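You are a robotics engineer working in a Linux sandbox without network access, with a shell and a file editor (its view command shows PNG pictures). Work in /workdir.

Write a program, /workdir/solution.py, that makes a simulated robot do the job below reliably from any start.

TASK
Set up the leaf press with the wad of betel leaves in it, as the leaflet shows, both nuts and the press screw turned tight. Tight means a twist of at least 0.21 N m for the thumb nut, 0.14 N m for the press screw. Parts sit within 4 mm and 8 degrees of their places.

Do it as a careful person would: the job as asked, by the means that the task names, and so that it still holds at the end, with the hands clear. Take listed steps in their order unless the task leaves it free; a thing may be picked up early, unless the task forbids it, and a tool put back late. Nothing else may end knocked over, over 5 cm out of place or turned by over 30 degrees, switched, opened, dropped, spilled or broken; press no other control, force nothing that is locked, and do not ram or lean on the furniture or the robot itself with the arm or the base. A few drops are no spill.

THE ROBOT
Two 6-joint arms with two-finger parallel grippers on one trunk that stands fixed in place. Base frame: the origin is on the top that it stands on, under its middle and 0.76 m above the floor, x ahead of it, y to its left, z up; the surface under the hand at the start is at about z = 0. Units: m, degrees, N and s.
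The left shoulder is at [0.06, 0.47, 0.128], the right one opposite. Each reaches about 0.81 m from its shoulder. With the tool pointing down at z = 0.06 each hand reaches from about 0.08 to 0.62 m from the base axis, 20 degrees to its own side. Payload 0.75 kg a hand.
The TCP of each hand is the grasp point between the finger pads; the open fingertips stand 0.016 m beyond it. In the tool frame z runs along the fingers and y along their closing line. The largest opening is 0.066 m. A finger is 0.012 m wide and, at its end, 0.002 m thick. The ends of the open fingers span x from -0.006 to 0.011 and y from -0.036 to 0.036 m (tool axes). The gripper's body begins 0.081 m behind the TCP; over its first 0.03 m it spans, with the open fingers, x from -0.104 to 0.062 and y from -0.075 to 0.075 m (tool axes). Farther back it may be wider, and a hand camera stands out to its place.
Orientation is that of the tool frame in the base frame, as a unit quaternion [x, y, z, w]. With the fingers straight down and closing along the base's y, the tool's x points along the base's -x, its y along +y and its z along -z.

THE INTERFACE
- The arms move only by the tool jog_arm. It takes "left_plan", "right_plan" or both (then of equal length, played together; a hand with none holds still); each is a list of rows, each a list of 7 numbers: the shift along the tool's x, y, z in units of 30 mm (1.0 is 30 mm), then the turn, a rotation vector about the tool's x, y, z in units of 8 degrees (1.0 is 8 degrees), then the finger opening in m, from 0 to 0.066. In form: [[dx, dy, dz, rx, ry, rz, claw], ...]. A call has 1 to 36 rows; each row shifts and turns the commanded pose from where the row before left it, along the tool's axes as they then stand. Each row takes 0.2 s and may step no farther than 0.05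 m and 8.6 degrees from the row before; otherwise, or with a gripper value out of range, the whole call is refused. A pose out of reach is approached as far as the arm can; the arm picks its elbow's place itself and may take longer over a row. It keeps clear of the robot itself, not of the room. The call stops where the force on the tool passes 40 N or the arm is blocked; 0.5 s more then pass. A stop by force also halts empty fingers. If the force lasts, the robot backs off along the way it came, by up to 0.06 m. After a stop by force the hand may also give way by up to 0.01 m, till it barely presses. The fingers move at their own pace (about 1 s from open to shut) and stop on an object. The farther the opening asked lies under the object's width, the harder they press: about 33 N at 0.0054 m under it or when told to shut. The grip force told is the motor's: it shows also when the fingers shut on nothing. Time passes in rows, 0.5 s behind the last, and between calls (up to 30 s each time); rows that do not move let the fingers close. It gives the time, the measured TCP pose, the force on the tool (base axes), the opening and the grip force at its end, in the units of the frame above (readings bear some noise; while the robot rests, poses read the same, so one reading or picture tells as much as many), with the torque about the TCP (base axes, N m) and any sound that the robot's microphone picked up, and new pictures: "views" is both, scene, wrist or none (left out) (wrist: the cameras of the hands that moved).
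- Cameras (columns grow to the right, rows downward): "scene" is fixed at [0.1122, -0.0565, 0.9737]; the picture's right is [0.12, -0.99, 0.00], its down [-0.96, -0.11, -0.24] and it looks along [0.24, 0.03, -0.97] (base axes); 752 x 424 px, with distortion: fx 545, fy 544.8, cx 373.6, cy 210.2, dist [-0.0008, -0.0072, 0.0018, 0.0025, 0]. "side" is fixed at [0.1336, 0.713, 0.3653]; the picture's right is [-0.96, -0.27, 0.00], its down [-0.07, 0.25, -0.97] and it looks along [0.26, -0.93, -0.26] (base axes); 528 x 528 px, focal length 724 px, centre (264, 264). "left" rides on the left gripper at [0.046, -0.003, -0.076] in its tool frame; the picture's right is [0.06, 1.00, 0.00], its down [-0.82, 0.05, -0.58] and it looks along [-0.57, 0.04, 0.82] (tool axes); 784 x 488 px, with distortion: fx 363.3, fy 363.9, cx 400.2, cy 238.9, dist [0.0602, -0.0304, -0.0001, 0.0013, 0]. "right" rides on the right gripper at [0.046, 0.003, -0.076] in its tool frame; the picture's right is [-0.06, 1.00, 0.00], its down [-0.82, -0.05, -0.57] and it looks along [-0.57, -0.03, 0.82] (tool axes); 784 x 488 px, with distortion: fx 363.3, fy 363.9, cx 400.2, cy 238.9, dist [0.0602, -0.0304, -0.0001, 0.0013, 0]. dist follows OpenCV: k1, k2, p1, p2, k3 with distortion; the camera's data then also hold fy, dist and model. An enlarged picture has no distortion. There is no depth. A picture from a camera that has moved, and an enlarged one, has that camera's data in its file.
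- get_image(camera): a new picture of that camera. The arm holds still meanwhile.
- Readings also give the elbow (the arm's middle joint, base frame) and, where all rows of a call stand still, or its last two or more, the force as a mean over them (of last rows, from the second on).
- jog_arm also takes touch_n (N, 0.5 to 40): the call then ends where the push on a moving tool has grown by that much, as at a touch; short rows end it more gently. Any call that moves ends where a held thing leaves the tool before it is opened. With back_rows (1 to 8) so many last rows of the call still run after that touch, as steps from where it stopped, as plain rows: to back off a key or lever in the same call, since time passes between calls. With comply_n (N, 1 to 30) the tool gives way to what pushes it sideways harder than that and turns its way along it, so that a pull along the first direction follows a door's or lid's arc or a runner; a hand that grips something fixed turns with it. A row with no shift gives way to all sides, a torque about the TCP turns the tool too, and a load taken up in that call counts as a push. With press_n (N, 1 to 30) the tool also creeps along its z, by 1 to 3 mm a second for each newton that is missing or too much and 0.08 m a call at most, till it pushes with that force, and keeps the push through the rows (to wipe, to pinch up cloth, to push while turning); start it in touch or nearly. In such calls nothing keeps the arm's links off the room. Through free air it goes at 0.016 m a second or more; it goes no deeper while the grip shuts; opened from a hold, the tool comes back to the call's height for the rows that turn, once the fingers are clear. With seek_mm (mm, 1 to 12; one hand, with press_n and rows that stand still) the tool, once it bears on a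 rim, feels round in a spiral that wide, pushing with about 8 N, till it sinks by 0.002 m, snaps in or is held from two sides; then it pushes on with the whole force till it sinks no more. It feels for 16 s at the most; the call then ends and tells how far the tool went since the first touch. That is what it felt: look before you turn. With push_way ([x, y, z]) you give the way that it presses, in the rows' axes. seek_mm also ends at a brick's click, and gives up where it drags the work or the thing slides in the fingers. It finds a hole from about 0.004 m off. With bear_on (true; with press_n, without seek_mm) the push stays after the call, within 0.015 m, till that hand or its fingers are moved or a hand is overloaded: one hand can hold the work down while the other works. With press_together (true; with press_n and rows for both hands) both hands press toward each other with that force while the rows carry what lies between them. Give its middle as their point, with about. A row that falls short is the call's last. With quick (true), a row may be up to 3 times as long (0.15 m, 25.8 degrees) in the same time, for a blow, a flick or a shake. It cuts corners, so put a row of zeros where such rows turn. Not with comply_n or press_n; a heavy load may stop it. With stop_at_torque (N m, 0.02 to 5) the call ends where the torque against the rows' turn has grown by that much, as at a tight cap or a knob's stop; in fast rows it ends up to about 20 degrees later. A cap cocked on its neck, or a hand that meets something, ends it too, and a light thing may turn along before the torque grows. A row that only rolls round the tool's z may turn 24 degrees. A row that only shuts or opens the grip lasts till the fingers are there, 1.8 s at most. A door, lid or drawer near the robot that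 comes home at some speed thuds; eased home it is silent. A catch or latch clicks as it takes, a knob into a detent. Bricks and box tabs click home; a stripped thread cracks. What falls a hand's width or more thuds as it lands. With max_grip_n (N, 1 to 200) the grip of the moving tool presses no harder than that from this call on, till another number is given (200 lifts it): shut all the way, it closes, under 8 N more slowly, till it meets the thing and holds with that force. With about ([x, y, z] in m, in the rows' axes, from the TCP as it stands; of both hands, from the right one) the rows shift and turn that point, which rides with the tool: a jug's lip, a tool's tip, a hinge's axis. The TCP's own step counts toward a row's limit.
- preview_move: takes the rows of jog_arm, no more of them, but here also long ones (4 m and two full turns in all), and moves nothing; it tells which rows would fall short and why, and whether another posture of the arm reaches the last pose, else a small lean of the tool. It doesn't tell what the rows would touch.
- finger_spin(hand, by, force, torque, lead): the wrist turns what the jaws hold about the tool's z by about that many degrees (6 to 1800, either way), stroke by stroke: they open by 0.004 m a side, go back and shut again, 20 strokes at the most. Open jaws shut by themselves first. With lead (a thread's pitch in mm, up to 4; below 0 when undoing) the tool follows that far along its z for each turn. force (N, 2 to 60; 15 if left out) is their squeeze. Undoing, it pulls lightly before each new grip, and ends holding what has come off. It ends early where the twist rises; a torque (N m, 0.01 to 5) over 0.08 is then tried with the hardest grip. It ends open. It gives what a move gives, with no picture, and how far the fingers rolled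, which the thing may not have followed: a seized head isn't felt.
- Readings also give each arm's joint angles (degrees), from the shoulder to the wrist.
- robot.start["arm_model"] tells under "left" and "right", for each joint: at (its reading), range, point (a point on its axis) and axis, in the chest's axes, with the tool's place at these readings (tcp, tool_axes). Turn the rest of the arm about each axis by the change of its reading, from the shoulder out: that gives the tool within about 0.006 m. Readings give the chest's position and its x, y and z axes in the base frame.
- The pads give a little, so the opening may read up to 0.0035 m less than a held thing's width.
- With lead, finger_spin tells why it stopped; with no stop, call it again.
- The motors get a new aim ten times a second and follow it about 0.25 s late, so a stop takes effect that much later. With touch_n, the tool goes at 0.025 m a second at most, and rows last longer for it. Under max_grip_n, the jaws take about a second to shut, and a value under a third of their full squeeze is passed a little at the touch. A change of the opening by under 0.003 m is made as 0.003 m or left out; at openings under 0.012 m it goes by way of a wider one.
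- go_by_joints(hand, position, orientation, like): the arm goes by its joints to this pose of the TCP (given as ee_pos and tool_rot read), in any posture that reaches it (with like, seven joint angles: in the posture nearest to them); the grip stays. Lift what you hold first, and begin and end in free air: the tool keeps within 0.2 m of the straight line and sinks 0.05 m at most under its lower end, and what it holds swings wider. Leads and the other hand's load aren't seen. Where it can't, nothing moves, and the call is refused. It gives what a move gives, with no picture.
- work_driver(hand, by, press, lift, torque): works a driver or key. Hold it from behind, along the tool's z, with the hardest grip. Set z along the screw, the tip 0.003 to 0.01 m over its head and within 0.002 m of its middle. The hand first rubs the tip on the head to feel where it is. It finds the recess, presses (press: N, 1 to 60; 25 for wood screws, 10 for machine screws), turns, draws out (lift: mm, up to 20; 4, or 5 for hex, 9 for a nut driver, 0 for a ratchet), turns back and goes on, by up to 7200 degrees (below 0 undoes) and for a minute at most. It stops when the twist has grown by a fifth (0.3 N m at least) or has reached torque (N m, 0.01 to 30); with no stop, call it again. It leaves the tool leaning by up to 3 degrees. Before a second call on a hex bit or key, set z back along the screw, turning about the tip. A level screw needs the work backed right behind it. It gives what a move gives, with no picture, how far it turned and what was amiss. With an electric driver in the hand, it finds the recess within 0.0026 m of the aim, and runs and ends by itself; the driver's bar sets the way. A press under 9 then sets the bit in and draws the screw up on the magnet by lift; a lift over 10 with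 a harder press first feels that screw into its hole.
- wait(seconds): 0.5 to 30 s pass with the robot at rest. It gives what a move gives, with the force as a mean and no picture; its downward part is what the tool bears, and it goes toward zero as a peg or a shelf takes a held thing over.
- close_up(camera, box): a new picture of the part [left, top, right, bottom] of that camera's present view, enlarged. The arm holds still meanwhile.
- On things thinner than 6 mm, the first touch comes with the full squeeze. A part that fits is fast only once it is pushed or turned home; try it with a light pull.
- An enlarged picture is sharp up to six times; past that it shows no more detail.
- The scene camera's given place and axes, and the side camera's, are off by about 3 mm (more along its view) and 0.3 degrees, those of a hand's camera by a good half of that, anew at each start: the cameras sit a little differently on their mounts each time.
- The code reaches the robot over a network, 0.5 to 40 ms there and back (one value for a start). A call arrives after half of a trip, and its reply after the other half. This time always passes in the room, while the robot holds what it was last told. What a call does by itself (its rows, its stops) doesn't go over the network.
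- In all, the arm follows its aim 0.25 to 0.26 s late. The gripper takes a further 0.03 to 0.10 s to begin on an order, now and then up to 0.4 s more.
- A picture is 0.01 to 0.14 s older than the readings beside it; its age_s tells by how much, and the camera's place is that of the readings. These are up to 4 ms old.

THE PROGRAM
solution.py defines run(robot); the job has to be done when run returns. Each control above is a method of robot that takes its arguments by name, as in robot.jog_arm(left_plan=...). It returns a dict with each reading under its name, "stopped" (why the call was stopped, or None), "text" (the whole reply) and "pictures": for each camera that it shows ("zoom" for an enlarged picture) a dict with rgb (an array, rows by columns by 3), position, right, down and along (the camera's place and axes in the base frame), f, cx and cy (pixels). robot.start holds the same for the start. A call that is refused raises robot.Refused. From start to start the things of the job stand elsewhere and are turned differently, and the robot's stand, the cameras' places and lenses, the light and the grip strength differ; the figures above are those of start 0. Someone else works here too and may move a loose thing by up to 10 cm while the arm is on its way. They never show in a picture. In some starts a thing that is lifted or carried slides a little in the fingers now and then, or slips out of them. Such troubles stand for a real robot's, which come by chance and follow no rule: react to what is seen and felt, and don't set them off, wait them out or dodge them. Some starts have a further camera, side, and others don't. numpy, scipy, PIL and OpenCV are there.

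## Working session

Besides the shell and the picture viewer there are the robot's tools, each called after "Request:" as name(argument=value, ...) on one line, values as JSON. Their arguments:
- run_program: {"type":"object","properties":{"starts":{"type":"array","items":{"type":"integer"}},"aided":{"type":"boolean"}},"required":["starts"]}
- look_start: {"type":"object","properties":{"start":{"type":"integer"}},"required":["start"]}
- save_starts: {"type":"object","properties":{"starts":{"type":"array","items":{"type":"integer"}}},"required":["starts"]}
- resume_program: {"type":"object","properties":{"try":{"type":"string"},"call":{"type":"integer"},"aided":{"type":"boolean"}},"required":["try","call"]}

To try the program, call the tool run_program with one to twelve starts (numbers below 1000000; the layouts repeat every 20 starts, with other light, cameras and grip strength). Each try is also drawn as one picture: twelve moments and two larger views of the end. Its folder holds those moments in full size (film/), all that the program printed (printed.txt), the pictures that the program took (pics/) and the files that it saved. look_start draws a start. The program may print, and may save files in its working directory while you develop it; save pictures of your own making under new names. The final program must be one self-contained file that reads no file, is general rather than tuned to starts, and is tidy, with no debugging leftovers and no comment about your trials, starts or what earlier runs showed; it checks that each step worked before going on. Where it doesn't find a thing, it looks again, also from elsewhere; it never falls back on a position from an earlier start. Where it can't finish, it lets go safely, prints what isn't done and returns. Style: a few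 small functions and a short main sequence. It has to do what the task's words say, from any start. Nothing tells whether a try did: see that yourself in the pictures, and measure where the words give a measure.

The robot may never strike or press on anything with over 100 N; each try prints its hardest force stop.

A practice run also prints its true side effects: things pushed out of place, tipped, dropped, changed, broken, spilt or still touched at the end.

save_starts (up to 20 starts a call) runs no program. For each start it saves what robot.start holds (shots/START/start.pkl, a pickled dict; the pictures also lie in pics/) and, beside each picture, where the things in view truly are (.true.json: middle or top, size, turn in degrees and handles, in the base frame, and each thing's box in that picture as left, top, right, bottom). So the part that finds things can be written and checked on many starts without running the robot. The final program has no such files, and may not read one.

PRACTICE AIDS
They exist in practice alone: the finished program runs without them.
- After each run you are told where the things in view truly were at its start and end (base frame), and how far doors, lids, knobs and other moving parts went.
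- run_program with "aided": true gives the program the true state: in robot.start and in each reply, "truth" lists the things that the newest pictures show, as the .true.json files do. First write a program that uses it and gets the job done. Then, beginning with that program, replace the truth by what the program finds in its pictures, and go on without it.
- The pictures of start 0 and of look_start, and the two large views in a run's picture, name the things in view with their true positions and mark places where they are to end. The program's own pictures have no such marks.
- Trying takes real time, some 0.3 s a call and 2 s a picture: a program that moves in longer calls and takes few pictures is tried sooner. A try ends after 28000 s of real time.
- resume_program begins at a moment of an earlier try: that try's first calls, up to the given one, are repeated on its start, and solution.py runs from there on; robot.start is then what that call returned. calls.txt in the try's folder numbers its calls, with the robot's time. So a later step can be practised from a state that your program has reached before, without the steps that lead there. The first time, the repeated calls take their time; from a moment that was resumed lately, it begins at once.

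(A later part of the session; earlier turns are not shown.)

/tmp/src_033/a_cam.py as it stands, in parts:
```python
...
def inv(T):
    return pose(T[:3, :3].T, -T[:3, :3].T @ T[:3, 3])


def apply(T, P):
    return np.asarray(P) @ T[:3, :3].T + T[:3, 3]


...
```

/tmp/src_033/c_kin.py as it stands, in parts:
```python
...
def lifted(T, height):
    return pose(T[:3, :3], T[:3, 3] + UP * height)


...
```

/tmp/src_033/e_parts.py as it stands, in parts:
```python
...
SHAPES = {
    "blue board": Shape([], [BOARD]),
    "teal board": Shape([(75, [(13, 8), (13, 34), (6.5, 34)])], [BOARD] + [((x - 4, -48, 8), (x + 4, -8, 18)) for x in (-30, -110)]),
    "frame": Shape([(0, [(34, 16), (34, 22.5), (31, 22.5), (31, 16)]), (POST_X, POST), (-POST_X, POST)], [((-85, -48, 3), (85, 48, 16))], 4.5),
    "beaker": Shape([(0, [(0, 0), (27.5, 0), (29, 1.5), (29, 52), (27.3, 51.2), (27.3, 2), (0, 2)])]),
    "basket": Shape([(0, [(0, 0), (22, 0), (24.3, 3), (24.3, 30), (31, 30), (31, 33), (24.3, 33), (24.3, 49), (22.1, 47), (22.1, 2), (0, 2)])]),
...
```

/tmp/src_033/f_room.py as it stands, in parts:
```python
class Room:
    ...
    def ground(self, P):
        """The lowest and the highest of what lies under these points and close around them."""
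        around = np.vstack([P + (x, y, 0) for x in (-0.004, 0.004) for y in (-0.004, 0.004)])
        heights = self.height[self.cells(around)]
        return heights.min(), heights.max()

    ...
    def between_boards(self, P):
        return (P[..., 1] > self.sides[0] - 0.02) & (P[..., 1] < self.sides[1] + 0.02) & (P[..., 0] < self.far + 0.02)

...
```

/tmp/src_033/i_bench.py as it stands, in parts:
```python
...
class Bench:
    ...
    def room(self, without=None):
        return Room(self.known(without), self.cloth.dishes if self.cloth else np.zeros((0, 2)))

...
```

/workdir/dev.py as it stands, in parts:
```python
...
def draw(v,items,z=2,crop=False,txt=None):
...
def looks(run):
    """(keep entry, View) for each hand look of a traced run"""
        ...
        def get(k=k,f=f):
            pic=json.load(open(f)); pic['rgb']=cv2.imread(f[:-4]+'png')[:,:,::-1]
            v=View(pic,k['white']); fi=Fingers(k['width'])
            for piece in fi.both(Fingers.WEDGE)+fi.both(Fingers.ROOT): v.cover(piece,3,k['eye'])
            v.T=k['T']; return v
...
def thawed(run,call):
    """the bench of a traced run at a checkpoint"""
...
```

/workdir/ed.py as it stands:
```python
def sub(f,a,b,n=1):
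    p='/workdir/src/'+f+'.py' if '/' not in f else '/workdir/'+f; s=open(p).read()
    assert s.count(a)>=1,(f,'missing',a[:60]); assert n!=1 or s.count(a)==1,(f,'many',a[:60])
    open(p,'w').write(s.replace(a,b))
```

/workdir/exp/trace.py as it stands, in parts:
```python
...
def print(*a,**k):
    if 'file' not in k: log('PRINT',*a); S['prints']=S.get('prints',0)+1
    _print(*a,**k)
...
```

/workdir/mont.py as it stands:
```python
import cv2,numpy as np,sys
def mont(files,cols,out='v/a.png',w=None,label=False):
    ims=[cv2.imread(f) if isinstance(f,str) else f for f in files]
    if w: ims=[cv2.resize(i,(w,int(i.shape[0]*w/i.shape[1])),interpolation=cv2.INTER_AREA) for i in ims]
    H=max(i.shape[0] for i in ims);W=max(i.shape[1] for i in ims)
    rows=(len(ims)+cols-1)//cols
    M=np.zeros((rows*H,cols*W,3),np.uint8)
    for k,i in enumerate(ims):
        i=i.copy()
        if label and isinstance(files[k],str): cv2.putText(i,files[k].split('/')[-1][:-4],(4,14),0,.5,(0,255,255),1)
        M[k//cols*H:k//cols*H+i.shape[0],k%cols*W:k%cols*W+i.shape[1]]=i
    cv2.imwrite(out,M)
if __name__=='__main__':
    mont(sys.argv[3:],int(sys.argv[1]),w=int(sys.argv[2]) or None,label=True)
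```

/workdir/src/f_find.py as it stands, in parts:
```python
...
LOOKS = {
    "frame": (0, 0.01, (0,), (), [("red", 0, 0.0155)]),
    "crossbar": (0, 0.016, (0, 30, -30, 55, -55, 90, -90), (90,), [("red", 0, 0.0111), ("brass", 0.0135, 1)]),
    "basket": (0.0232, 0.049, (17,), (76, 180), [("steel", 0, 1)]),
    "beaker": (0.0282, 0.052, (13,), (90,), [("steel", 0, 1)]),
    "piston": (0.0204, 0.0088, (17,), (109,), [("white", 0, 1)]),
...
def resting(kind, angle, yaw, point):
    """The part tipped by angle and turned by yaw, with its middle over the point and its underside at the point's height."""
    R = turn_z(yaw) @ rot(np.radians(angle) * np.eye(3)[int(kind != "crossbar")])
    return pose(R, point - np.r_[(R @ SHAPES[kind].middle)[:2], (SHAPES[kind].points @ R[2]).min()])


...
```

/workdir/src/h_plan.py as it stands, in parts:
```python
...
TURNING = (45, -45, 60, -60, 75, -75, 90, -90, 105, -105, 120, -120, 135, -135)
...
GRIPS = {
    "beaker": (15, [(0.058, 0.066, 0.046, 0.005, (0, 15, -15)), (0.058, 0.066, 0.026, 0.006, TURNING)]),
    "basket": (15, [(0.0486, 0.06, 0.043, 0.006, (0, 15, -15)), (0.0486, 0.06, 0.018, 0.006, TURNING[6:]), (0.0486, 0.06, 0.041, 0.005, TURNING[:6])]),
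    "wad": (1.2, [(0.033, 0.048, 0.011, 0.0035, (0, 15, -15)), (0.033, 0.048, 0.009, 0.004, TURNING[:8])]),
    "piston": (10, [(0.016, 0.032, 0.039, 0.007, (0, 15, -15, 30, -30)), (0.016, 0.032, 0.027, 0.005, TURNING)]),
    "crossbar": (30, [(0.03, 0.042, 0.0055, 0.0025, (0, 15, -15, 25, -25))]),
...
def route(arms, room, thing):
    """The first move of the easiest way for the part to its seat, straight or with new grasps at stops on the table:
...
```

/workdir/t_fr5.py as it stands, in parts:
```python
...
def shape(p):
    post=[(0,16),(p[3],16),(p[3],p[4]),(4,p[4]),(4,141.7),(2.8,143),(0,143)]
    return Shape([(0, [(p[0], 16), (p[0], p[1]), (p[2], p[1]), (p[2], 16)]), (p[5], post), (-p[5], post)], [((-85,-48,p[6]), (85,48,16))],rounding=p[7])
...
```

```bash
cd /workdir && for d in runs/02[5-9]* runs/03*; do echo $d $(ls $d | grep -c "^ck") $(ls $d | grep cloth) $(ls $d | grep "^ck" | sed 's/ck//;s/.pkl//' | sort -n | tr '\n' ' '); done; cat t_route.py; du -sh runs; df -h /workdir | tail -1
```

```text
runs/025_start20 12 cloth.pkl 9 49 92 139 259 295 336 436 473 586 627 730
runs/025_start22 10 cloth.pkl 9 71 110 181 230 279 331 428 472 603
runs/025_start26 21 cloth.pkl 9 53 100 172 216 259 305 401 441 583 624 736 836 873 904 936 969 1000 1031 1066 1100
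runs/025_start33 15 cloth.pkl 9 47 99 134 186 229 266 420 460 500 607 646 688 727 762
runs/025_start36 1 cloth.pkl 9
runs/025_start37 5 cloth.pkl 9 48 94 151 195
runs/026_start20 0
runs/027_start20 0
runs/028_start20 0
runs/029_start20 0
runs/030_start20 0
runs/031_start20 0
runs/032_start49 6 cloth.pkl 9 56 105 148 191 234
runs/032_start50 5 cloth.pkl 9 46 108 150 203
runs/032_start51 5 cloth.pkl 9 46 95 137 177
runs/032_start52 1 cloth.pkl 9
runs/032_start54 11 cloth.pkl 9 46 93 158 195 241 281 392 496 596 700
runs/032_start57 5 cloth.pkl 9 55 96 139 202
runs/033_start55 11 cloth.pkl 9 48 90 133 179 227 321 427 493 651 702
runs/033_start58 10 cloth.pkl 9 45 86 124 165 210 251 363 464 570
runs/033_start59 11 cloth.pkl 9 52 97 139 189 232 271 392 432 551 635
runs/033_start71 8 cloth.pkl 9 46 89 132 176 254 301 409
runs/033_start72 10 cloth.pkl 9 144 189 226 267 357 414 535 576 702
runs/033_start77 6 cloth.pkl 9 54 110 152 196 281
# plans from the poses that the inspections of a run found: t_route.py kind RUN...
from dev import *
import re
kind=sys.argv[1]
for run in sys.argv[2:]:
    log=open(f'runs/{run}/log.txt').read().split('\n'); L={k['call']:k for k,g in looks(run)}
    cks=[int(l.split()[0]) for l in log if f'MOUNT {kind}' in l]
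    for ck in cks:
        B,order=thawed(run,ck); part=[p for p in order if p.kind==kind and not p.seated][0]
        k=[k for c,k in L.items() if c>ck+6][0]
        Ts=[T for a,T in k['things'] if a==kind]
        if Ts: part.T=min(Ts,key=lambda T:np.linalg.norm(T[:3,3]-part.T[:3,3])) if part.T is not None else Ts[0]
        t0=time.time(); out=fmt(part.T)
        try:
            for hop in range(3):
                arm,g,place=route(B.arms,B.room(part),part); c=best_spin(arm,g,B.room(part),part)[0]; tool=spun(part.T,best_spin(arm,g,B.room(part),part)[1])@g.T
                out+=f" | {arm.side[0]} w{g.width*1000:.0f} lean{g.lean:.0f} tilt{np.degrees(np.arccos(-tool[2,2])):.0f} e{c:.1f}/{best_spin(arm,g,B.room(part),part,place)[0]:.1f} "+('SEAT' if place is part.seat else fmt(place.T))
                if place is part.seat: break
                part.T=resting(kind,0,np.arctan2(place.T[1,0],place.T[0,0]),np.r_[place.T[:2,3],apply(place.T,part.shape.points)[:,2].min()]) if place.tipped else place.T
        except Trouble as e: out+=f' {e}'
        print(run[-2:],out,f'{time.time()-t0:.0f}s',flush=True)
5.7G	runs
/dev/vda        252G  7.9G   74G  10% /
```

```bash
cd /workdir && cat > t_mc.py <<'E'
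# planner feasibility for moved parts: t_mc.py kind n RUN...
from dev import *
kind,n=sys.argv[1],int(sys.argv[2]); rng=np.random.default_rng(int(os.environ.get('SEED',1)))
if os.environ.get('NOSHAFT'): GRIPS['screw'][1].pop()
for run in sys.argv[3:]:
    log=open(f'runs/{run}/log.txt').read().split('\n')
    for ck in [int(l.split()[0]) for l in log if f'MOUNT {kind}' in l][-1:]:
        B,order=thawed(run,ck); part=[p for p in order if p.kind==kind and not p.seated][0]
        if part.T is None: continue
        home=part.middle; room=B.room(part); res=[]
        for i in range(n):
            for _ in range(200):
                a=rng.uniform(0,7); spot=home+rng.uniform(.03,.1)*np.array([np.cos(a),np.sin(a),0]); spot[2]=0
                angle=rng.choice({'screw':(71,71,90,180),'nut':(0,0,90,180),'crossbar':(0,0,0,90)}.get(kind,(0,0,0)+LOOKS[kind][3][:1]))
                T=resting(kind,angle,rng.uniform(0,7),spot); P=apply(T,part.shape.points); lo,hi=room.ground(P)
                if hi<min(.009,lo+.001) and room.between_boards(spot+0): break
            part.T=lifted(T,hi); out=f'{angle}:'; t0=time.time(); T0=part.T
            try:
                for hop in range(4):
                    arm,g,place=route(B.arms,room,part); out+=f"{arm.side[0]}w{g.width*1000:.0f}l{g.lean:.0f}>"
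                    if place is part.seat: break
                    part.T=resting(kind,0,np.arctan2(place.T[1,0],place.T[0,0]),np.r_[place.T[:2,3],apply(place.T,part.shape.points)[:,2].min()]) if place.tipped else place.T
                else: out+='LOOP'
            except Trouble as e: out+=f'NONE{np.round(apply(T0,part.shape.middle)[:2]*1000)} y{np.degrees(np.arctan2(T0[1,2],T0[0,2])):.0f} frame{np.round(B.frame.T[:2,3]*1000)}'
            res.append(out)
        print(run[-2:],' '.join(res),f'{time.time()-t0:.0f}s',flush=True)
E
(timeout 560 ./py t_mc.py screw 6 025_start20 025_start22 025_start33 032_start54 033_start55 033_start58 033_start59 033_start72 > /tmp/mc1.txt 2>&1 &
NOSHAFT=1 timeout 560 ./py t_mc.py screw 6 025_start20 025_start22 025_start33 032_start54 033_start55 033_start58 033_start59 033_start72 > /tmp/mc2.txt 2>&1; wait); cat /tmp/mc1.txt /tmp/mc2.txt
```

```text
20 180:rw12l135>lw40l60> 71:rw40l60> 71:rw12l90> 71:rw12l90> 180:rw12l135>lw40l60> 71:rw12l90> 1s
22 90:rw40l60> 180:rw12l135>lw40l60> 71:rw40l60> 71:rw40l60> 71:rw40l75> 180:rw12l135>lw40l60> 3s
54 71:rw12l90> 90:rw40l75> 71:rw12l90> 71:rw40l75> 90:rw40l75> 180:lw12l135>rw40l60> 3s
55 71:rw40l60> 90:rw40l60> 180:rw12l135>lw40l60> 180:rw12l135>lw40l60> 180:rw12l135>lw40l60> 180:rw12l135>lw40l60> 3s
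58 180:rw12l135>lw40l60> 71:lw40l60> 71:lw40l90> 180:rw12l135>lw40l60> 71:rw40l20> 71:rw40l60> 1s
59 180:rw12l135>lw40l60> 71:rw40l75> 71:rw40l60> 180:rw12l135>lw40l60> 180:rw12l135>lw40l60> 71:rw40l60> 0s
72 71:lw40l60> 90:rw12l90> 71:rw12l90> 180:rw12l135>lw40l60> 71:rw40l90> 71:lw12l90> 0s
20 180:rw12l135>lw40l60> 71:rw40l60> 71:rw40l90> 71:rw40l60> 180:rw12l135>lw40l60> 71:NONE[ 474.00 -240.00] y-99 frame[326.00 -44.00] 2s
22 90:rw40l60> 180:rw12l135>lw40l60> 71:rw40l60> 71:rw40l60> 71:rw40l75> 180:rw12l135>lw40l60> 2s
54 71:rw40l60> 90:rw40l75> 71:rw40l60> 71:rw40l75> 90:rw40l75> 180:lw12l120>rw40l60> 2s
55 71:rw40l60> 90:rw40l60> 180:rw12l135>lw40l60> 180:rw12l135>lw40l60> 180:rw12l135>lw40l60> 180:rw12l135>lw40l60> 2s
58 180:rw12l135>lw40l60> 71:lw40l60> 71:lw40l90> 180:rw12l135>lw40l60> 71:rw40l20> 71:rw40l60> 0s
59 180:rw12l135>lw40l60> 71:rw40l75> 71:rw40l60> 180:rw12l135>lw40l60> 180:rw12l135>lw40l60> 71:rw40l60> 0s
72 71:lw40l60> 90:rw40l90> 71:rw40l90> 180:rw12l135>lw40l60> 71:rw40l90> 71:lw40l90>rw40l60> 2s
```

```bash
cd /workdir && cat > /tmp/e.py <<'E'
from ed import sub
sub('h_plan', """(0.012, 0.028, 0.01, 0.007, TURNING[10:] + (150, -150)), (0.012, 0.026, 0.036, 0.0045, TURNING[6:])]),""", """(0.012, 0.028, 0.01, 0.007, TURNING[10:] + (150, -150))]),""")
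E
PYTHONPATH=/workdir ./py /tmp/e.py; ./py t_dbg.py 033_start58 570 604 | tail -1; ./py t_route.py screw 033_start58 033_start55 033_start59 033_start72
```

```text
right 0.04 105.00000000000001 [400.00 -33.60  21.80] t90
58 [231.80 -93.30  12.90] t81 | r w40 lean105 tilt28 e0.4/0.1 [400.00 -33.60  21.80] t90 | l w40 lean60 tilt30 e0.2/0.6 SEAT 3s
55 [ 356.90 -186.00   28.50] t90 | r w40 lean60 tilt34 e0.6/0.6 SEAT 1s
59 [ 379.70 -241.60   28.80] t90 | r w12 lean120 tilt33 e0.4/0.2 [430.00 -26.80  21.80] t90 | l w40 lean60 tilt30 e0.2/0.6 SEAT 2s
72 [495.30 -27.30  62.50] t180 | l w12 lean135 tilt45 e0.3/0.4 [ 136.90   59.10   21.80] t90 | l w40 lean60 tilt30 e0.2/0.5 SEAT 2s
```

```bash
cd /workdir && grep -n "0.036" src/h_plan.py; ./build.sh exp/trace.py && rm -rf /tmp/src_034 && cp -r src /tmp/src_034 && wc -l solution.py
```

```text
1830 solution.py
```

Request:
run_program(starts=[97,78,92,91,44,47], aided=true)

```text
start 97: the program crashed; ended at 364 s after 226 calls; force stops 0; side effects: press bar is still touched; picture: runs/034_start97/film.png
truly, at the start (base frame, m): leaf press frame middle [0.296, -0.051, 0.072], turned -112.0 degrees; juice beaker middle [0.189, 0.117, 0.034], turned 93.0 degrees; strainer basket middle [0.296, 0.136, 0.033], turned -89.0 degrees; betel leaf wad middle [0.364, 0.12, 0.017], turned 173.0 degrees; piston middle [0.44, 0.138, 0.03], turned -89.0 degrees; crossbar middle [0.197, -0.296, 0.016], turned 0.0 degrees; thumb nut middle [0.154, -0.176, 0.008], turned -31.0 degrees; thumb nut middle [0.438, -0.285, 0.015], turned 89.0 degrees; press screw middle [0.341, -0.2, 0.029], turned 103.0 degrees; strainer board middle [0.32, 0.136, 0.004], turned -89.0 degrees; crossbar board middle [0.305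, -0.238, 0.017], turned -90.0 degrees; steel cup of fennel seeds middle [0.33, -0.35, 0.02], turned -90.0 degrees; steel cup of rock sugar middle [0.42, -0.355, 0.02], turned -90.0 degrees; leaflet middle [0.599, -0.105, 0.133], turned -91.0 degrees; fresh betel leaf middle [0.347, 0.316, 0.005], its own corners [[0.309, 0.355, 0.005], [0.295, 0.306, 0.006], [0.352, 0.29, 0.005], [0.366, 0.337, 0.004]], 100% lying open; fresh betel leaf middle [0.271, 0.355, 0.005], its own corners [[0.247, 0.298, 0.004], [0.305, 0.304, 0.005], [0.275, 0.42, 0.004], [0.271, 0.42, 0.004]], 100% lying open
truly, at the end (base frame, m): leaf press frame middle [0.296, -0.051, 0.072], turned -112.0 degrees; juice beaker middle [0.296, -0.051, 0.042], turned 62.0 degrees; strainer basket middle [0.296, -0.05, 0.063], turned -44.0 degrees; betel leaf wad middle [0.293, -0.048, 0.051], turned 88.0 degrees; piston middle [0.296, -0.049, 0.082], turned -115.0 degrees; crossbar middle [0.122, -0.076, 0.033], turned -35.0 degrees; thumb nut middle [0.154, -0.176, 0.008], turned -31.0 degrees; thumb nut middle [0.438, -0.285, 0.015], turned 89.0 degrees; press screw middle [0.341, -0.2, 0.029], turned 103.0 degrees; crossbar board middle [0.305, -0.238, 0.017], turned -90.0 degrees; strainer board middle [0.321, 0.136, 0.004], turned -89.0 degrees; fresh betel leaf middle [0.349, 0.394, 0.005], its own corners [[0.291, 0.411, 0.004], [0.306, 0.352, 0.006], [0.362, 0.362, 0.005], [0.345, 0.429, 0.004]], 100% lying open; napkin middle [0.26, 0.585, 0.002], its own corners [[0.183, 0.653, 0.001], [0.182, 0.647, 0.002], [0.187, 0.648, 0.003], [0.189, 0.65, 0.004]], 27% lying open; fresh betel leaf middle [0.271, 0.355, 0.005], its own corners [[0.247, 0.298, 0.004], [0.305, 0.304, 0.005], [0.275,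 0.42, 0.004], [0.271, 0.42, 0.004]], 100% lying open; steel thali middle [0.32, 0.36, 0.012], turned -90.0 degrees; fresh betel leaf middle [0.347, 0.316, 0.005], its own corners [[0.309, 0.355, 0.005], [0.295, 0.306, 0.006], [0.352, 0.29, 0.005], [0.366, 0.337, 0.004]], 100% lying open
(0, 0.005, -0.005) for z in (0, 0.005, -0.005, 0.01)], np.linspace(-0.75, 0.75, 7))
                  ~~~~^^^^^^^^^^^^^^^^^^^^^^^^^^^^^^^^^^^^^^^^^^^^^^^^^^^^^^^^^^^^^^^^^^^^^^^^^^^^^^^^^^^^^^^^^^^^^^^^^^^^^
  File "solution.py", line 1435, in slid
    return best_fit(part.kind, [nudge(pivot, np.r_[x, 0, z, 0, a, 0]) @ inv(pivot) @ part.in_hand
                                for x, z in shifts for a in turns], [own], spread=SLID)
  File "solution.py", line 1742, in g
    r=f(*a,**k)
  File "solution.py", line 659, in best_fit
    tries = sorted(tries, key=lambda T: -refit(kind, T, views[:1], spread, (0.003,), others)[1])[:10]
            ~~~~~~^^^^^^^^^^^^^^^^^^^^^^^^^^^^^^^^^^^^^^^^^^^^^^^^^^^^^^^^^^^^^^^^^^^^^^^^^^^^^^
  File "solution.py", line 659, in <lambda>
    tries = sorted(tries, key=lambda T: -refit(kind, T, views[:1], spread, (0.003,), others)[1])[:10]
                                         ~~~~~^^^^^^^^^^^^^^^^^^^^^^^^^^^^^^^^^^^^^^^^^^^^^^
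  File "solution.py", line 650, in refit
    T, found, sight = max((fit(SHAPES[kind], spun(T, turn), shown, spread, widths, others) for turn in turns), key=lambda result: result[1])
                      ~~~^^^^^^^^^^^^^^^^^^^^^^^^^^^^^^^^^^^^^^^^^^^^^^^^^^^^^^^^^^^^^^^^^^^^^^^^^^^^^^^^^^^^^^^^^^^^^^^^^^^^^^^^^^^^^^^^^^^
  File "solution.py", line 650, in <genexpr>
    T, found, sight = max((fit(SHAPES[kind], spun(T, turn), shown, spread, widths, others) for turn in turns), key=lambda result: result[1])
                           ~~~^^^^^^^^^^^^^^^^^^^^^^^^^^^^^^^^^^^^^^^^^^^^^^^^^^^^^^^^^^^^
  File "solution.py", line 1742, in g
    r=f(*a,**k)
  File "solution.py", line 724, in fit
    marks = [m for m in (edge_marks(view, shape, T, width, others) for view in views) if m]
                        ^^^^^^^^^^^^^^^^^^^^^^^^^^^^^^^^^^^^^^^^^^^^^^^^^^^^^^^^^^^^^
  File "solution.py", line 724, in <genexpr>
    marks = [m for m in (edge_marks(view, shape, T, width, others) for view in views) if m]
                         ~~~~~~~~~~^^^^^^^^^^^^^^^^^^^^^^^^^^^^^^^
  File "solution.py", line 686, in edge_marks
    keep = sample(view.free, uv[None])[0] == 255
           ~~~~~~^^^^^^^^^^^^^^^^^^^^^
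  File "solution.py", line 668, in sample
    return cv2.remap(img, uv[..., 0], uv[..., 1], cv2.INTER_LINEAR)
           ~~~~~~~~~^^^^^^^^^^^^^^^^^^^^^^^^^^^^^^^^^^^^^^^^^^^^^^^
cv2.error: OpenCV(4.12.0) /io/opencv/modules/imgproc/src/imgwarp.cpp:1703: error: (-215:Assertion failed) !_map1.empty() in function 'remap'

start 78: the program ran to its end; ended at 1418 s after 791 calls; force stops 0; side effects: none; picture: runs/034_start78/film.png
truly, at the start (base frame, m): leaf press frame middle [0.248, 0.052, 0.072], turned -85.0 degrees; juice beaker middle [0.167, 0.209, 0.034], turned 96.0 degrees; strainer basket middle [0.258, 0.244, 0.033], turned -66.0 degrees; betel leaf wad middle [0.341, 0.202, 0.017], turned -117.0 degrees; piston middle [0.448, 0.243, 0.03], turned 119.0 degrees; crossbar middle [0.228, -0.169, 0.025], turned 3.0 degrees; thumb nut middle [0.179, -0.112, 0.015], turned -87.0 degrees; thumb nut middle [0.424, -0.115, 0.015], turned 84.0 degrees; press screw middle [0.246, -0.07, 0.018], turned 146.0 degrees; strainer board middle [0.308, 0.237, 0.004], turned -94.0 degrees; crossbar board middle [0.296, -0.137, 0.017], turned -87.0 degrees; fresh betel leaf middle [0.347, 0.416, 0.005], its own corners [[0.309, 0.455, 0.005], [0.295, 0.406, 0.006], [0.352, 0.39, 0.005], [0.366, 0.437, 0.004]], 100% lying open; steel cup of fennel seeds middle [0.33, -0.25, 0.02], turned -90.0 degrees; fresh betel leaf middle [0.271, 0.455, 0.005], its own corners [[0.247, 0.398, 0.004], [0.305, 0.404, 0.005], [0.275, 0.52, 0.004], [0.271, 0.52, 0.004]], 100% lying open; steel thali middle [0.32, 0.46, 0.012], turned -90.0 degrees; leaflet middle [0.598, -0.001, 0.133], turned -88.0 degrees
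truly, at the end (base frame, m): leaf press frame middle [0.254, 0.04, 0.072], turned -94.0 degrees; juice beaker middle [0.255, 0.041, 0.042], turned 146.0 degrees; strainer basket middle [0.255, 0.042, 0.063], turned -90.0 degrees; betel leaf wad middle [0.259, 0.043, 0.051], turned -137.0 degrees; piston middle [0.256, 0.042, 0.082], turned 107.0 degrees; crossbar middle [0.254, 0.041, 0.124], turned -95.0 degrees; thumb nut middle [0.25, -0.021, 0.134], turned -133.0 degrees; thumb nut middle [0.259, 0.102, 0.134], turned -4.0 degrees; press screw middle [0.254, 0.041, 0.138], turned -10.0 degrees; side plate middle [0.26, -0.535, 0.01], turned -90.0 degrees; fresh betel leaf middle [0.271, 0.455, 0.005], its own corners [[0.247, 0.398, 0.004], [0.305, 0.404, 0.005], [0.275, 0.52, 0.004], [0.271, 0.52, 0.004]], 100% lying open; steel thali middle [0.32, 0.46, 0.012], turned -90.0 degrees; fresh betel leaf middle [0.349, 0.494, 0.005], its own corners [[0.291, 0.511, 0.004], [0.306, 0.452, 0.006], [0.362, 0.462, 0.005], [0.345, 0.529, 0.004]], 100% lying open; fresh betel leaf middle [0.347, 0.416, 0.005], its own corners [[0.309, 0.455, 0.005], [0.295, 0.406, 0.006], [0.352, 0.39, 0.005], [0.366, 0.437, 0.004]], 100% lying open; steel cup of cardamom pods middle [0.365, -0.335, 0.02], turned -90.0 degrees; lid middle [0.51, -0.55, 0.059], turned -12.0 degrees
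Trying again: the nut is tight before it is down.
Trying again: the nut left the fingers.

start 92: the program ran to its end; ended at 1439 s after 805 calls; force stops 0; side effects: none; picture: runs/034_start92/film.png
truly, at the start (base frame, m): leaf press frame middle [0.325, 0.062, 0.072], turned -89.0 degrees; juice beaker middle [0.24, 0.25, 0.034], turned -90.0 degrees; strainer basket middle [0.342, 0.212, 0.033], turned 83.0 degrees; betel leaf wad middle [0.425, 0.278, 0.017], turned 87.0 degrees; piston middle [0.505, 0.238, 0.03], turned -75.0 degrees; crossbar middle [0.249, -0.135, 0.021], turned -86.0 degrees; thumb nut middle [0.361, -0.074, 0.012], turned -151.0 degrees; thumb nut middle [0.426, -0.172, 0.015], turned -98.0 degrees; press screw middle [0.461, -0.094, 0.029], turned -130.0 degrees; crossbar board middle [0.346, -0.133, 0.017], turned -89.0 degrees; steel cup of fennel seeds middle [0.38, -0.25, 0.02], turned -90.0 degrees; strainer board middle [0.355, 0.25, 0.004], turned -90.0 degrees; steel cup of rock sugar middle [0.47, -0.255, 0.02], turned -90.0 degrees; steel cup of cardamom pods middle [0.415, -0.335, 0.02], turned -90.0 degrees; leaflet middle [0.63, -0.045, 0.133], turned -92.0 degrees; fresh betel leaf middle [0.397, 0.416, 0.005], its own corners [[0.359, 0.455, 0.005], [0.345, 0.406, 0.006], [0.402, 0.39, 0.005], [0.416, 0.437, 0.004]], 100% lying open
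truly, at the end (base frame, m): leaf press frame middle [0.321, 0.061, 0.072], turned -91.0 degrees; juice beaker middle [0.321, 0.061, 0.042], turned -40.0 degrees; strainer basket middle [0.322, 0.061, 0.063], turned 84.0 degrees; betel leaf wad middle [0.322, 0.056, 0.051], turned 47.0 degrees; piston middle [0.322, 0.06, 0.082], turned -79.0 degrees; crossbar middle [0.321, 0.062, 0.124], turned -91.0 degrees; thumb nut middle [0.323, 0.123, 0.134], turned 103.0 degrees; thumb nut middle [0.32, -0.001, 0.134], turned -139.0 degrees; press screw middle [0.321, 0.062, 0.138], turned 143.0 degrees; side plate middle [0.31, -0.535, 0.01], turned -90.0 degrees; fresh betel leaf middle [0.321, 0.455, 0.005], its own corners [[0.297, 0.398, 0.004], [0.355, 0.404, 0.005], [0.325, 0.52, 0.004], [0.321, 0.52, 0.004]], 100% lying open; steel thali middle [0.37, 0.46, 0.012], turned -90.0 degrees; fresh betel leaf middle [0.399, 0.494, 0.005], its own corners [[0.341, 0.511, 0.004], [0.356, 0.452, 0.006], [0.412, 0.462, 0.005], [0.395, 0.529, 0.004]], 100% lying open; fresh betel leaf middle [0.397, 0.416, 0.005], its own corners [[0.359, 0.455, 0.005], [0.345, 0.406, 0.006], [0.402, 0.39, 0.005], [0.416, 0.437, 0.004]], 100% lying open; steel cup of cardamom pods middle [0.415, -0.335, 0.02], turned -90.0 degrees; napkin middle [0.31, 0.685, 0.002], its own corners [[0.233, 0.753, 0.001], [0.232, 0.747, 0.002], [0.237, 0.748, 0.003], [0.239, 0.75, 0.004]], 27% lying open
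Trying again: the nut isn't where it was.

start 91: the program ran to its end; ended at 1211 s after 944 calls; force stops 0; side effects: none; picture: runs/034_start91/film.png
truly, at the start (base frame, m): leaf press frame middle [0.35, 0.033, 0.072], turned -88.0 degrees; juice beaker middle [0.213, 0.254, 0.034], turned -66.0 degrees; strainer basket middle [0.33, 0.25, 0.033], turned -90.0 degrees; betel leaf wad middle [0.403, 0.227, 0.017], turned 67.0 degrees; piston middle [0.472, 0.281, 0.03], turned -90.0 degrees; crossbar middle [0.242, -0.158, 0.021], turned 78.0 degrees; thumb nut middle [0.35, -0.098, 0.015], turned -117.0 degrees; thumb nut middle [0.301, -0.101, 0.015], turned -94.0 degrees; press screw middle [0.464, -0.144, 0.029], turned -29.0 degrees; strainer board middle [0.355, 0.25, 0.004], turned -90.0 degrees; crossbar board middle [0.338, -0.134, 0.017], turned -94.0 degrees; fresh betel leaf middle [0.397, 0.416, 0.005], its own corners [[0.359, 0.455, 0.005], [0.345, 0.406, 0.006], [0.402, 0.39, 0.005], [0.416, 0.437, 0.004]], 100% lying open; steel cup of fennel seeds middle [0.38, -0.25, 0.02], turned -90.0 degrees; fresh betel leaf middle [0.321, 0.455, 0.005], its own corners [[0.297, 0.398, 0.004], [0.355, 0.404, 0.005], [0.325, 0.52, 0.004], [0.321, 0.52, 0.004]], 100% lying open; steel thali middle [0.37, 0.46, 0.012], turned -90.0 degrees; leaflet middle [0.632, 0.012, 0.133], turned -89.0 degrees
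truly, at the end (base frame, m): leaf press frame middle [0.35, 0.033, 0.072], turned -88.0 degrees; juice beaker middle [0.351, 0.033, 0.042], turned -105.0 degrees; strainer basket middle [0.352, 0.032, 0.063], turned -105.0 degrees; betel leaf wad middle [0.349, 0.037, 0.059], turned 29.0 degrees; piston middle [0.353, 0.03, 0.097], turned 95.0 degrees; crossbar middle [0.242, -0.158, 0.021], turned 78.0 degrees; thumb nut middle [0.35, -0.098, 0.015], turned -117.0 degrees; thumb nut middle [0.301, -0.101, 0.015], turned -94.0 degrees; press screw middle [0.464, -0.144, 0.029], turned -29.0 degrees; fresh betel leaf middle [0.321, 0.455, 0.005], its own corners [[0.297, 0.398, 0.004], [0.355, 0.404, 0.005], [0.325, 0.52, 0.004], [0.321, 0.52, 0.004]], 100% lying open; side plate middle [0.31, -0.535, 0.01], turned -90.0 degrees; steel thali middle [0.37, 0.46, 0.012], turned -90.0 degrees; fresh betel leaf middle [0.399, 0.494, 0.005], its own corners [[0.341, 0.511, 0.004], [0.356, 0.452, 0.006], [0.412, 0.462, 0.005], [0.395, 0.529, 0.004]], 100% lying open; fresh betel leaf middle [0.397, 0.416, 0.005], its own corners [[0.359, 0.455, 0.005], [0.345, 0.406, 0.006], [0.402, 0.39, 0.005], [0.416, 0.437, 0.004]], 100% lying open; steel cup of cardamom pods middle [0.415, -0.335, 0.02], turned -90.0 degrees; napkin middle [0.31, 0.685, 0.002], its own corners [[0.233, 0.753, 0.001], [0.232, 0.747, 0.002], [0.237, 0.748, 0.003], [0.239, 0.75, 0.004]], 27% lying open
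Trying again: the piston left the fingers.
Stopped: the piston can't be brought to its seat. Not done: piston, crossbar, nut, nut, screw

start 44: the program ran to its end; ended at 1351 s after 785 calls; force stops 0; side effects: none; picture: runs/034_start44/film.png
truly, at the start (base frame, m): leaf press frame middle [0.265, -0.039, 0.072], turned -61.0 degrees; juice beaker middle [0.173, 0.106, 0.034], turned 91.0 degrees; strainer basket middle [0.258, 0.142, 0.033], turned 53.0 degrees; betel leaf wad middle [0.35, 0.109, 0.017], turned -96.0 degrees; piston middle [0.418, 0.175, 0.03], turned 8.0 degrees; crossbar middle [0.199, -0.301, 0.015], turned 179.0 degrees; thumb nut middle [0.136, -0.2, 0.008], turned 75.0 degrees; thumb nut middle [0.303, -0.227, 0.015], turned -19.0 degrees; press screw middle [0.389, -0.273, 0.029], turned -103.0 degrees; crossbar board middle [0.305, -0.238, 0.017], turned -90.0 degrees; strainer board middle [0.305, 0.15, 0.004], turned -90.0 degrees; steel cup of fennel seeds middle [0.33, -0.35, 0.02], turned -90.0 degrees; steel cup of rock sugar middle [0.42, -0.355, 0.02], turned -90.0 degrees; leaflet middle [0.595, -0.105, 0.133], turned -92.0 degrees; steel cup of cardamom pods middle [0.365, -0.435, 0.02], turned -90.0 degrees; fresh betel leaf middle [0.347, 0.316, 0.005], its own corners [[0.309, 0.355, 0.005], [0.295, 0.306, 0.006], [0.352, 0.29, 0.005], [0.366, 0.337, 0.004]], 100% lying open
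truly, at the end (base frame, m): leaf press frame middle [0.263, -0.04, 0.072], turned -61.0 degrees; juice beaker middle [0.263, -0.04, 0.042], turned 114.0 degrees; strainer basket middle [0.264, -0.04, 0.063], turned 27.0 degrees; betel leaf wad middle [0.264, -0.039, 0.051], turned -103.0 degrees; piston middle [0.265, -0.04, 0.082], turned -17.0 degrees; crossbar middle [0.262, -0.04, 0.124], turned 119.0 degrees; thumb nut middle [0.233, 0.014, 0.134], turned -13.0 degrees; thumb nut middle [0.293, -0.094, 0.134], turned -16.0 degrees; press screw middle [0.262, -0.04, 0.138], turned -134.0 degrees; steel cup of cardamom pods middle [0.365, -0.435, 0.02], turned -90.0 degrees; fresh betel leaf middle [0.349, 0.394, 0.005], its own corners [[0.291, 0.411, 0.004], [0.306, 0.352, 0.006], [0.362, 0.362, 0.005], [0.345, 0.429, 0.004]], 100% lying open; napkin middle [0.26, 0.585, 0.002], its own corners [[0.183, 0.653, 0.001], [0.182, 0.647, 0.002], [0.187, 0.648, 0.003], [0.189, 0.65, 0.004]], 27% lying open; steel thali middle [0.32, 0.36, 0.012], turned -90.0 degrees; steel cup of fennel seeds middle [0.33, -0.35, 0.02], turned -90.0 degrees; fresh betel leaf middle [0.271, 0.355, 0.005], its own corners [[0.247, 0.298, 0.004], [0.305, 0.304, 0.005], [0.275, 0.42, 0.004], [0.271, 0.42, 0.004]], 100% lying open; side plate middle [0.26, -0.635, 0.01], turned -90.0 degrees
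Trying again: the wad has slid in the fingers.

start 47: the program ran to its end; ended at 1464 s after 827 calls; force stops 0; side effects: none; picture: runs/034_start47/film.png
truly, at the start (base frame, m): leaf press frame middle [0.29, -0.015, 0.072], turned -73.0 degrees; juice beaker middle [0.13, 0.216, 0.031], turned -50.0 degrees; strainer basket middle [0.248, 0.196, 0.033], turned -30.0 degrees; betel leaf wad middle [0.355, 0.2, 0.017], turned -90.0 degrees; piston middle [0.447, 0.135, 0.027], turned -108.0 degrees; crossbar middle [0.192, -0.25, 0.02], turned 24.0 degrees; thumb nut middle [0.168, -0.149, 0.015], turned -171.0 degrees; thumb nut middle [0.307, -0.156, 0.015], turned 2.0 degrees; press screw middle [0.443, -0.218, 0.029], turned 78.0 degrees; strainer board middle [0.305, 0.2, 0.004], turned -90.0 degrees; crossbar board middle [0.304, -0.188, 0.017], turned -89.0 degrees; steel cup of fennel seeds middle [0.33, -0.3, 0.02], turned -90.0 degrees; steel cup of rock sugar middle [0.42, -0.305, 0.02], turned -90.0 degrees; leaflet middle [0.592, -0.032, 0.133], turned -89.0 degrees; fresh betel leaf middle [0.347, 0.366, 0.005], its own corners [[0.309, 0.405, 0.005], [0.295, 0.356, 0.006], [0.352, 0.34, 0.005], [0.366, 0.387, 0.004]], 100% lying open; steel cup of cardamom pods middle [0.365, -0.385, 0.02], turned -90.0 degrees
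truly, at the end (base frame, m): leaf press frame middle [0.29, -0.005, 0.072], turned -70.0 degrees; juice beaker middle [0.289, -0.005, 0.042], turned -13.0 degrees; strainer basket middle [0.289, -0.005, 0.063], turned 21.0 degrees; betel leaf wad middle [0.287, -0.003, 0.051], turned -113.0 degrees; piston middle [0.29, -0.005, 0.082], turned -128.0 degrees; crossbar middle [0.289, -0.004, 0.124], turned -70.0 degrees; thumb nut middle [0.311, -0.063, 0.134], turned -165.0 degrees; thumb nut middle [0.269, 0.054, 0.134], turned -5.0 degrees; press screw middle [0.289, -0.004, 0.138], turned -13.0 degrees; fresh betel leaf middle [0.271, 0.405, 0.005], its own corners [[0.247, 0.348, 0.004], [0.305, 0.354, 0.005], [0.275, 0.47, 0.004], [0.271, 0.47, 0.004]], 100% lying open; steel thali middle [0.32, 0.41, 0.012], turned -90.0 degrees; fresh betel leaf middle [0.349, 0.444, 0.005], its own corners [[0.291, 0.461, 0.004], [0.306, 0.402, 0.006], [0.362, 0.412, 0.005], [0.345, 0.479, 0.004]], 100% lying open; side plate middle [0.26, -0.585, 0.01], turned -90.0 degrees; fresh betel leaf middle [0.347, 0.366, 0.005], its own corners [[0.309, 0.405, 0.005], [0.295, 0.356, 0.006], [0.352, 0.34, 0.005], [0.366, 0.387, 0.004]], 100% lying open; steel cup of cardamom pods middle [0.365, -0.385, 0.02], turned -90.0 degrees; napkin middle [0.26, 0.635, 0.002], its own corners [[0.183, 0.703, 0.001], [0.182, 0.697, 0.002], [0.187, 0.698, 0.003], [0.189, 0.7, 0.004]], 27% lying open
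Trying again: the fingers don't get round the nut.
Trying again: the frame has moved.
Trying again: the screw has slid in the fingers.
```

```bash
cd /workdir; for s in 97 78 92 91 44 47; do echo "--- $s"; grep "MOUNT\|PRINT" runs/034_start$s/log.txt | cut -c1-110 | tr '\n' '|' | sed 's/=== MOUNT//g;s/PRINT Trying again://g'; echo; done; W=260 ./lg 034_start97 190 230 | head -50
```

```text
--- 97
  9  beaker t 8 cpu 34s| 62  basket t 112 cpu 48s|111  wad t 181 cpu 66s|156  piston t 239 cpu 80s|206  crossbar t 305 cpu 93s|
--- 78
  9  beaker t 9 cpu 34s| 46  basket t 102 cpu 60s| 89  wad t 173 cpu 89s|125  piston t 222 cpu 103s|170  crossbar t 282 cpu 116s|217  nut t 349 cpu 134s|377  the nut is tight before it is down.|396  the nut left the fingers.|449  nut t 734 cpu 190s|610  screw t 1022 cpu 225s|
--- 92
  9  beaker t 8 cpu 34s| 48  basket t 93 cpu 48s| 91  wad t 151 cpu 65s|134  piston t 207 cpu 79s|179  crossbar t 265 cpu 93s|261  nut t 405 cpu 137s|268  the nut isn't where it was.|433  nut t 724 cpu 183s|610  screw t 1053 cpu 209s|
--- 91
  9  beaker t 8 cpu 34s| 47  basket t 90 cpu 48s| 95  wad t 151 cpu 63s|132  piston t 201 cpu 78s|149  the piston left the fingers.|940 PRINT Stopped: the piston can't be brought to its seat. Not done: piston, crossbar, nut, nut, screw|
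--- 44
  9  beaker t 9 cpu 33s| 54  basket t 102 cpu 46s|104  wad t 165 cpu 64s|123  the wad has slid in the fingers.|180  piston t 293 cpu 97s|239  crossbar t 371 cpu 111s|324  nut t 531 cpu 157s|476  nut t 806 cpu 183s|639  screw t 1076 cpu 208s|
--- 47
  9  beaker t 8 cpu 34s| 48  basket t 96 cpu 47s|103  wad t 184 cpu 83s|142  piston t 235 cpu 96s|189  crossbar t 290 cpu 109s|234  nut t 368 cpu 134s|394  nut t 638 cpu 160s|524  the fingers don't get round the nut.|532  the frame has moved.|596  screw t 995 cpu 218s|660  the screw has slid in the fingers.|
190   ease left 0.9 [-1.5 0.0 -0.9][0.0 0.3 0.1] 5.1/0.3/1 2.1/1.1/0 1.6/0.6/2 0.9/1.5/2
198   ease left 1.0 [0.3 -0.1 -1.0][0.1 0.1 -0.2] 22.7/1.1/2 14.2/0.7/3 6.3/0.3/1 2.6/0.9/3 2.5/0.3/3 1.6/0.9/6 1.7/0.9/5 1.0/0.3/10
200   fingers put 19 -> 19.1 0.0 [0.2 -0.0 0.3][-0.0 0.0 0.1]
201   fingers put 26 -> 26.2 0.1 [0.4 -0.4 0.5][-0.1 -0.1 -0.0]
203   look l sits learnt [-0.0 0.1 -0.1][0.0 0.0 0.1] | piston [296, -49, 82] y-115 t0
204   travel l look_at [343.6 34.1 167.3] tilt 17 miss [0.3 -1.7 3.0][-0.6 -0.3 -0.1]
205   fingers look_at 66 -> 66.0 0.0 [0.1 0.3 -0.4][0.1 0.1 0.2]
206   look l look_at learnt [-0.0 -0.8 -0.1][-0.1 -0.2 -0.1] | piston [296, -49, 82] y-115 t0
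206    fit sits piston 0.59/0.98 [0.0 1.1 1.3][-0.0 -0.1 -0.5] 1
206  sits piston True
206 === MOUNT crossbar t 305 cpu 93s
207   travel l use [250.0 470.0 270.0] tilt 0 miss [5.5 1.3 2.7][0.9 0.3 -0.3]
208   travel r look_at [171.7 -292.5 106.8] tilt 17 miss [-1.7 0.4 2.8][-0.3 0.3 0.1]
209   look r look_at learnt [1.2 -0.2 -0.5][-0.1 -0.1 -0.0] | crossbar [197, -296, 16] y0 t51
210   travel r look_at [192.1 -244.1 94.1] tilt 0 miss [-1.9 -0.4 -0.4][-0.1 0.8 0.0]
211   look r look_at learnt [0.5 -0.8 -0.5][-0.2 0.1 -0.2] | crossbar [197, -296, 16] y0 t51
211    fit confirm nut 0.51/1.00 [1.6 -2.0 -1.5][-6.4 -7.4 1.2] 1
211  inspect crossbar 0.49 0.49 0.49 best [203.0 -289.7 11.3] t52 y0 lost: []
211  route crossbar right lean 82 h6 stand [130.0 -64.7 11.2] t50 y0 7.3s
212   travel r approach [228.9 -265.0 63.8] tilt 30 miss [-2.1 -0.6 -0.9][-0.2 0.8 0.3]
213   look r approach learnt [0.1 0.6 0.5][0.1 -0.1 0.3] | crossbar [197, -296, 16] y0 t51
213    fit approach crossbar 0.39/0.61 [-0.2 0.6 0.8][0.3 -0.1 -0.1] 1
220   ease left 0.2 [-0.1 0.7 -0.6][0.3 -0.2 -0.0] 29.7/1.5/2 24.0/0.3/3 17.3/1.2/2 11.6/0.5/2 6.0/0.3/3 1.7/0.3/2 0.2/0.9/2
222   fingers clasp 0 -> 9.7 26.8 [0.4 0.2 0.5][0.1 -0.2 0.1]
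223   look r check_hand learnt [-0.0 0.1 0.0][0.0 -0.0 -0.0] | crossbar [198, -298, 16] y0 t59
223    fit slid crossbar 0.35/0.55 [0.0 -1.5 -7.6][-3.0 11.8 1.5] 6
223    fit slid crossbar 0.38/0.53 [12.4 -1.0 -25.4][-3.6 58.7 0.8] 84
224  route crossbar right lean 85 h5 stand [133.8 -66.2 11.2] t50 y-45 7.4s
225   travel r lower [152.2 -76.9 56.0] tilt 38 miss [-2.1 -1.1 1.5][0.0 0.9 -0.3]
226   look r check_hand learnt [-0.2 0.2 0.5][0.0 0.1 0.1] | crossbar [122, -76, 33] y-35 t55
226    fit slid crossbar 0.38/0.51 [-1.6 -0.1 -1.2][0.3 8.6 0.4] 6
226 Traceback (most recent call last):
226 END cpu 122s mem 395
```

```bash
cd /workdir && cat t_held.py; cat > /tmp/v.py <<'E'
from dev import *
L={k['call']:(k,g) for k,g in looks('034_start97')}
ims=[]
for c in (213,223,226):
    k,g=L[c]; v=g(); items=[]
    if k['held']: items=[(SHAPES['crossbar'],v.T@inv(k['eye'])@k['held'][1])]
    else: items=[(SHAPES['crossbar'],T) for a,T in k['things'] if a=='crossbar']
    try: ims.append(draw(v,items,z=1))
    except Exception as e: ims.append(draw(v,[],z=1))
    print(c,k['held'] and np.round(k['held'][1],3))
mont(ims,2)
E
PYTHONPATH=/workdir ./py /tmp/v.py
```

```text
# scores of the held part's fit in recorded pictures; and of the same fit in a picture with empty fingers
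from dev import *
import collections
D=collections.defaultdict(list); E=collections.defaultdict(list)
for run in sorted(r[5:] for p in sys.argv[1:] for r in glob.glob(f'runs/{p}*')):
    L=list(looks(run)); n=collections.Counter()
    for i,(k,g) in enumerate(L):
        if k['held'] and n[k['held'][0]]<4:
            kind,T=k['held']; n[kind]+=1; v=g(); v.T=k['eye']
            D[kind].append(best_fit(kind,[nudge(T,np.r_[0,0,z,0,0,0]) for z in (0,.003)],[v],spread=SLID)[1])
            if n[kind]==1:
                k2,g2=L[(i*7)%len(L)]
                if not k2['held']: v=g2(); v.T=k['eye']; E[kind].append(best_fit(kind,[nudge(T,np.r_[x,0,z,0,0,0]) for z in (0,.005,-.005) for x in (0,.005,-.005)],[v],spread=SLID)[1])
for k in D: print(k,HELD[k],np.round(np.percentile(D[k],[0,3,10,25,50,90]),2),len(D[k]),'empty',np.round(sorted(E[k])[-4:],2))Traceback (most recent call last):
  File "/tmp/v.py", line 1, in <module>
    from dev import *
  File "/workdir/dev.py", line 2, in <module>
    for f in sorted(glob.glob('/workdir/src/[a-y]_*.py')): exec(compile(open(f).read(),f,'exec'))
                                                           ~~~~^^^^^^^^^^^^^^^^^^^^^^^^^^^^^^^^^^
  File "/workdir/src/a_cam.py", line 5, in <module>
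    import cv2
ModuleNotFoundError: No module named 'cv2'
```

View /workdir/v/a.png

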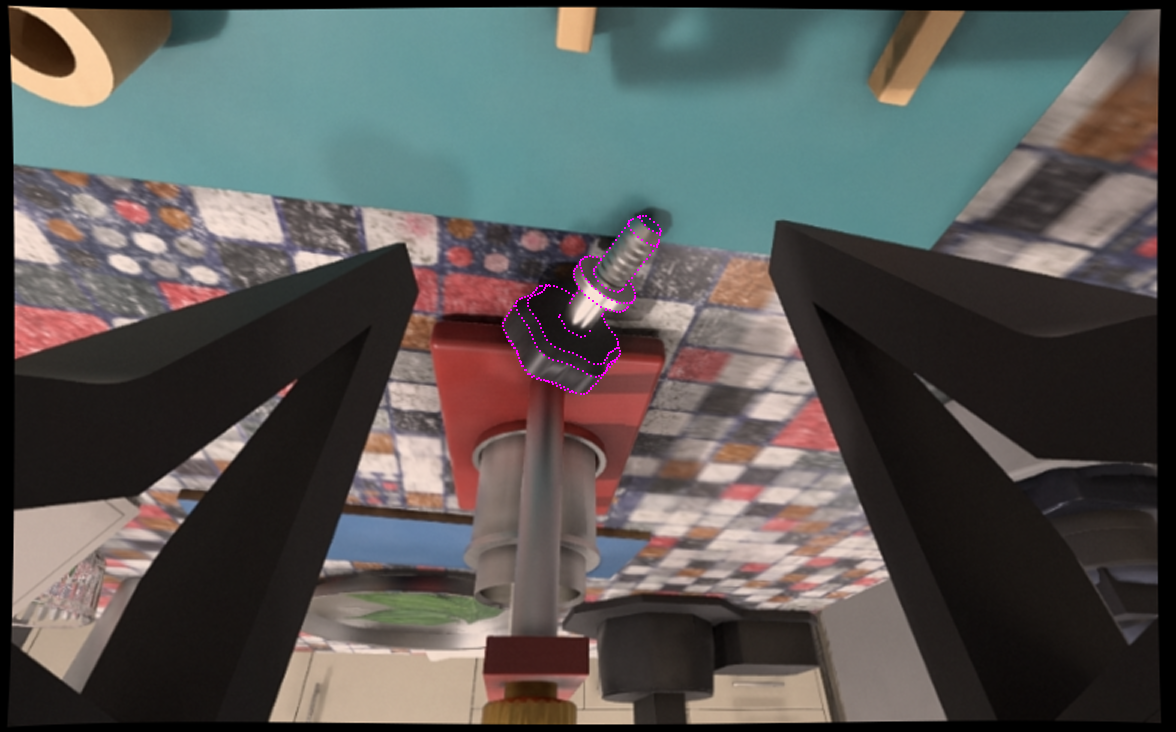

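```bash
cd /workdir && cat py; cp /tmp/v.py t_v.py; ./py t_v.py
```

```text
#!/bin/bash
cd /workdir; PYTHONPATH=/workdir:$PYTHONPATH exec python3 "$@"
213 None
223 [[-1.00  0.00 -0.00  0.03]
 [-0.00  0.14 -0.99  0.01]
 [ 0.00 -0.99 -0.14  0.02]
 [ 0.00  0.00  0.00  1.00]]
226 [[-0.96 -0.27  0.00  0.02]
 [-0.03  0.08 -1.00  0.01]
 [ 0.27 -0.96 -0.09  0.01]
 [ 0.00  0.00  0.00  1.00]]
```

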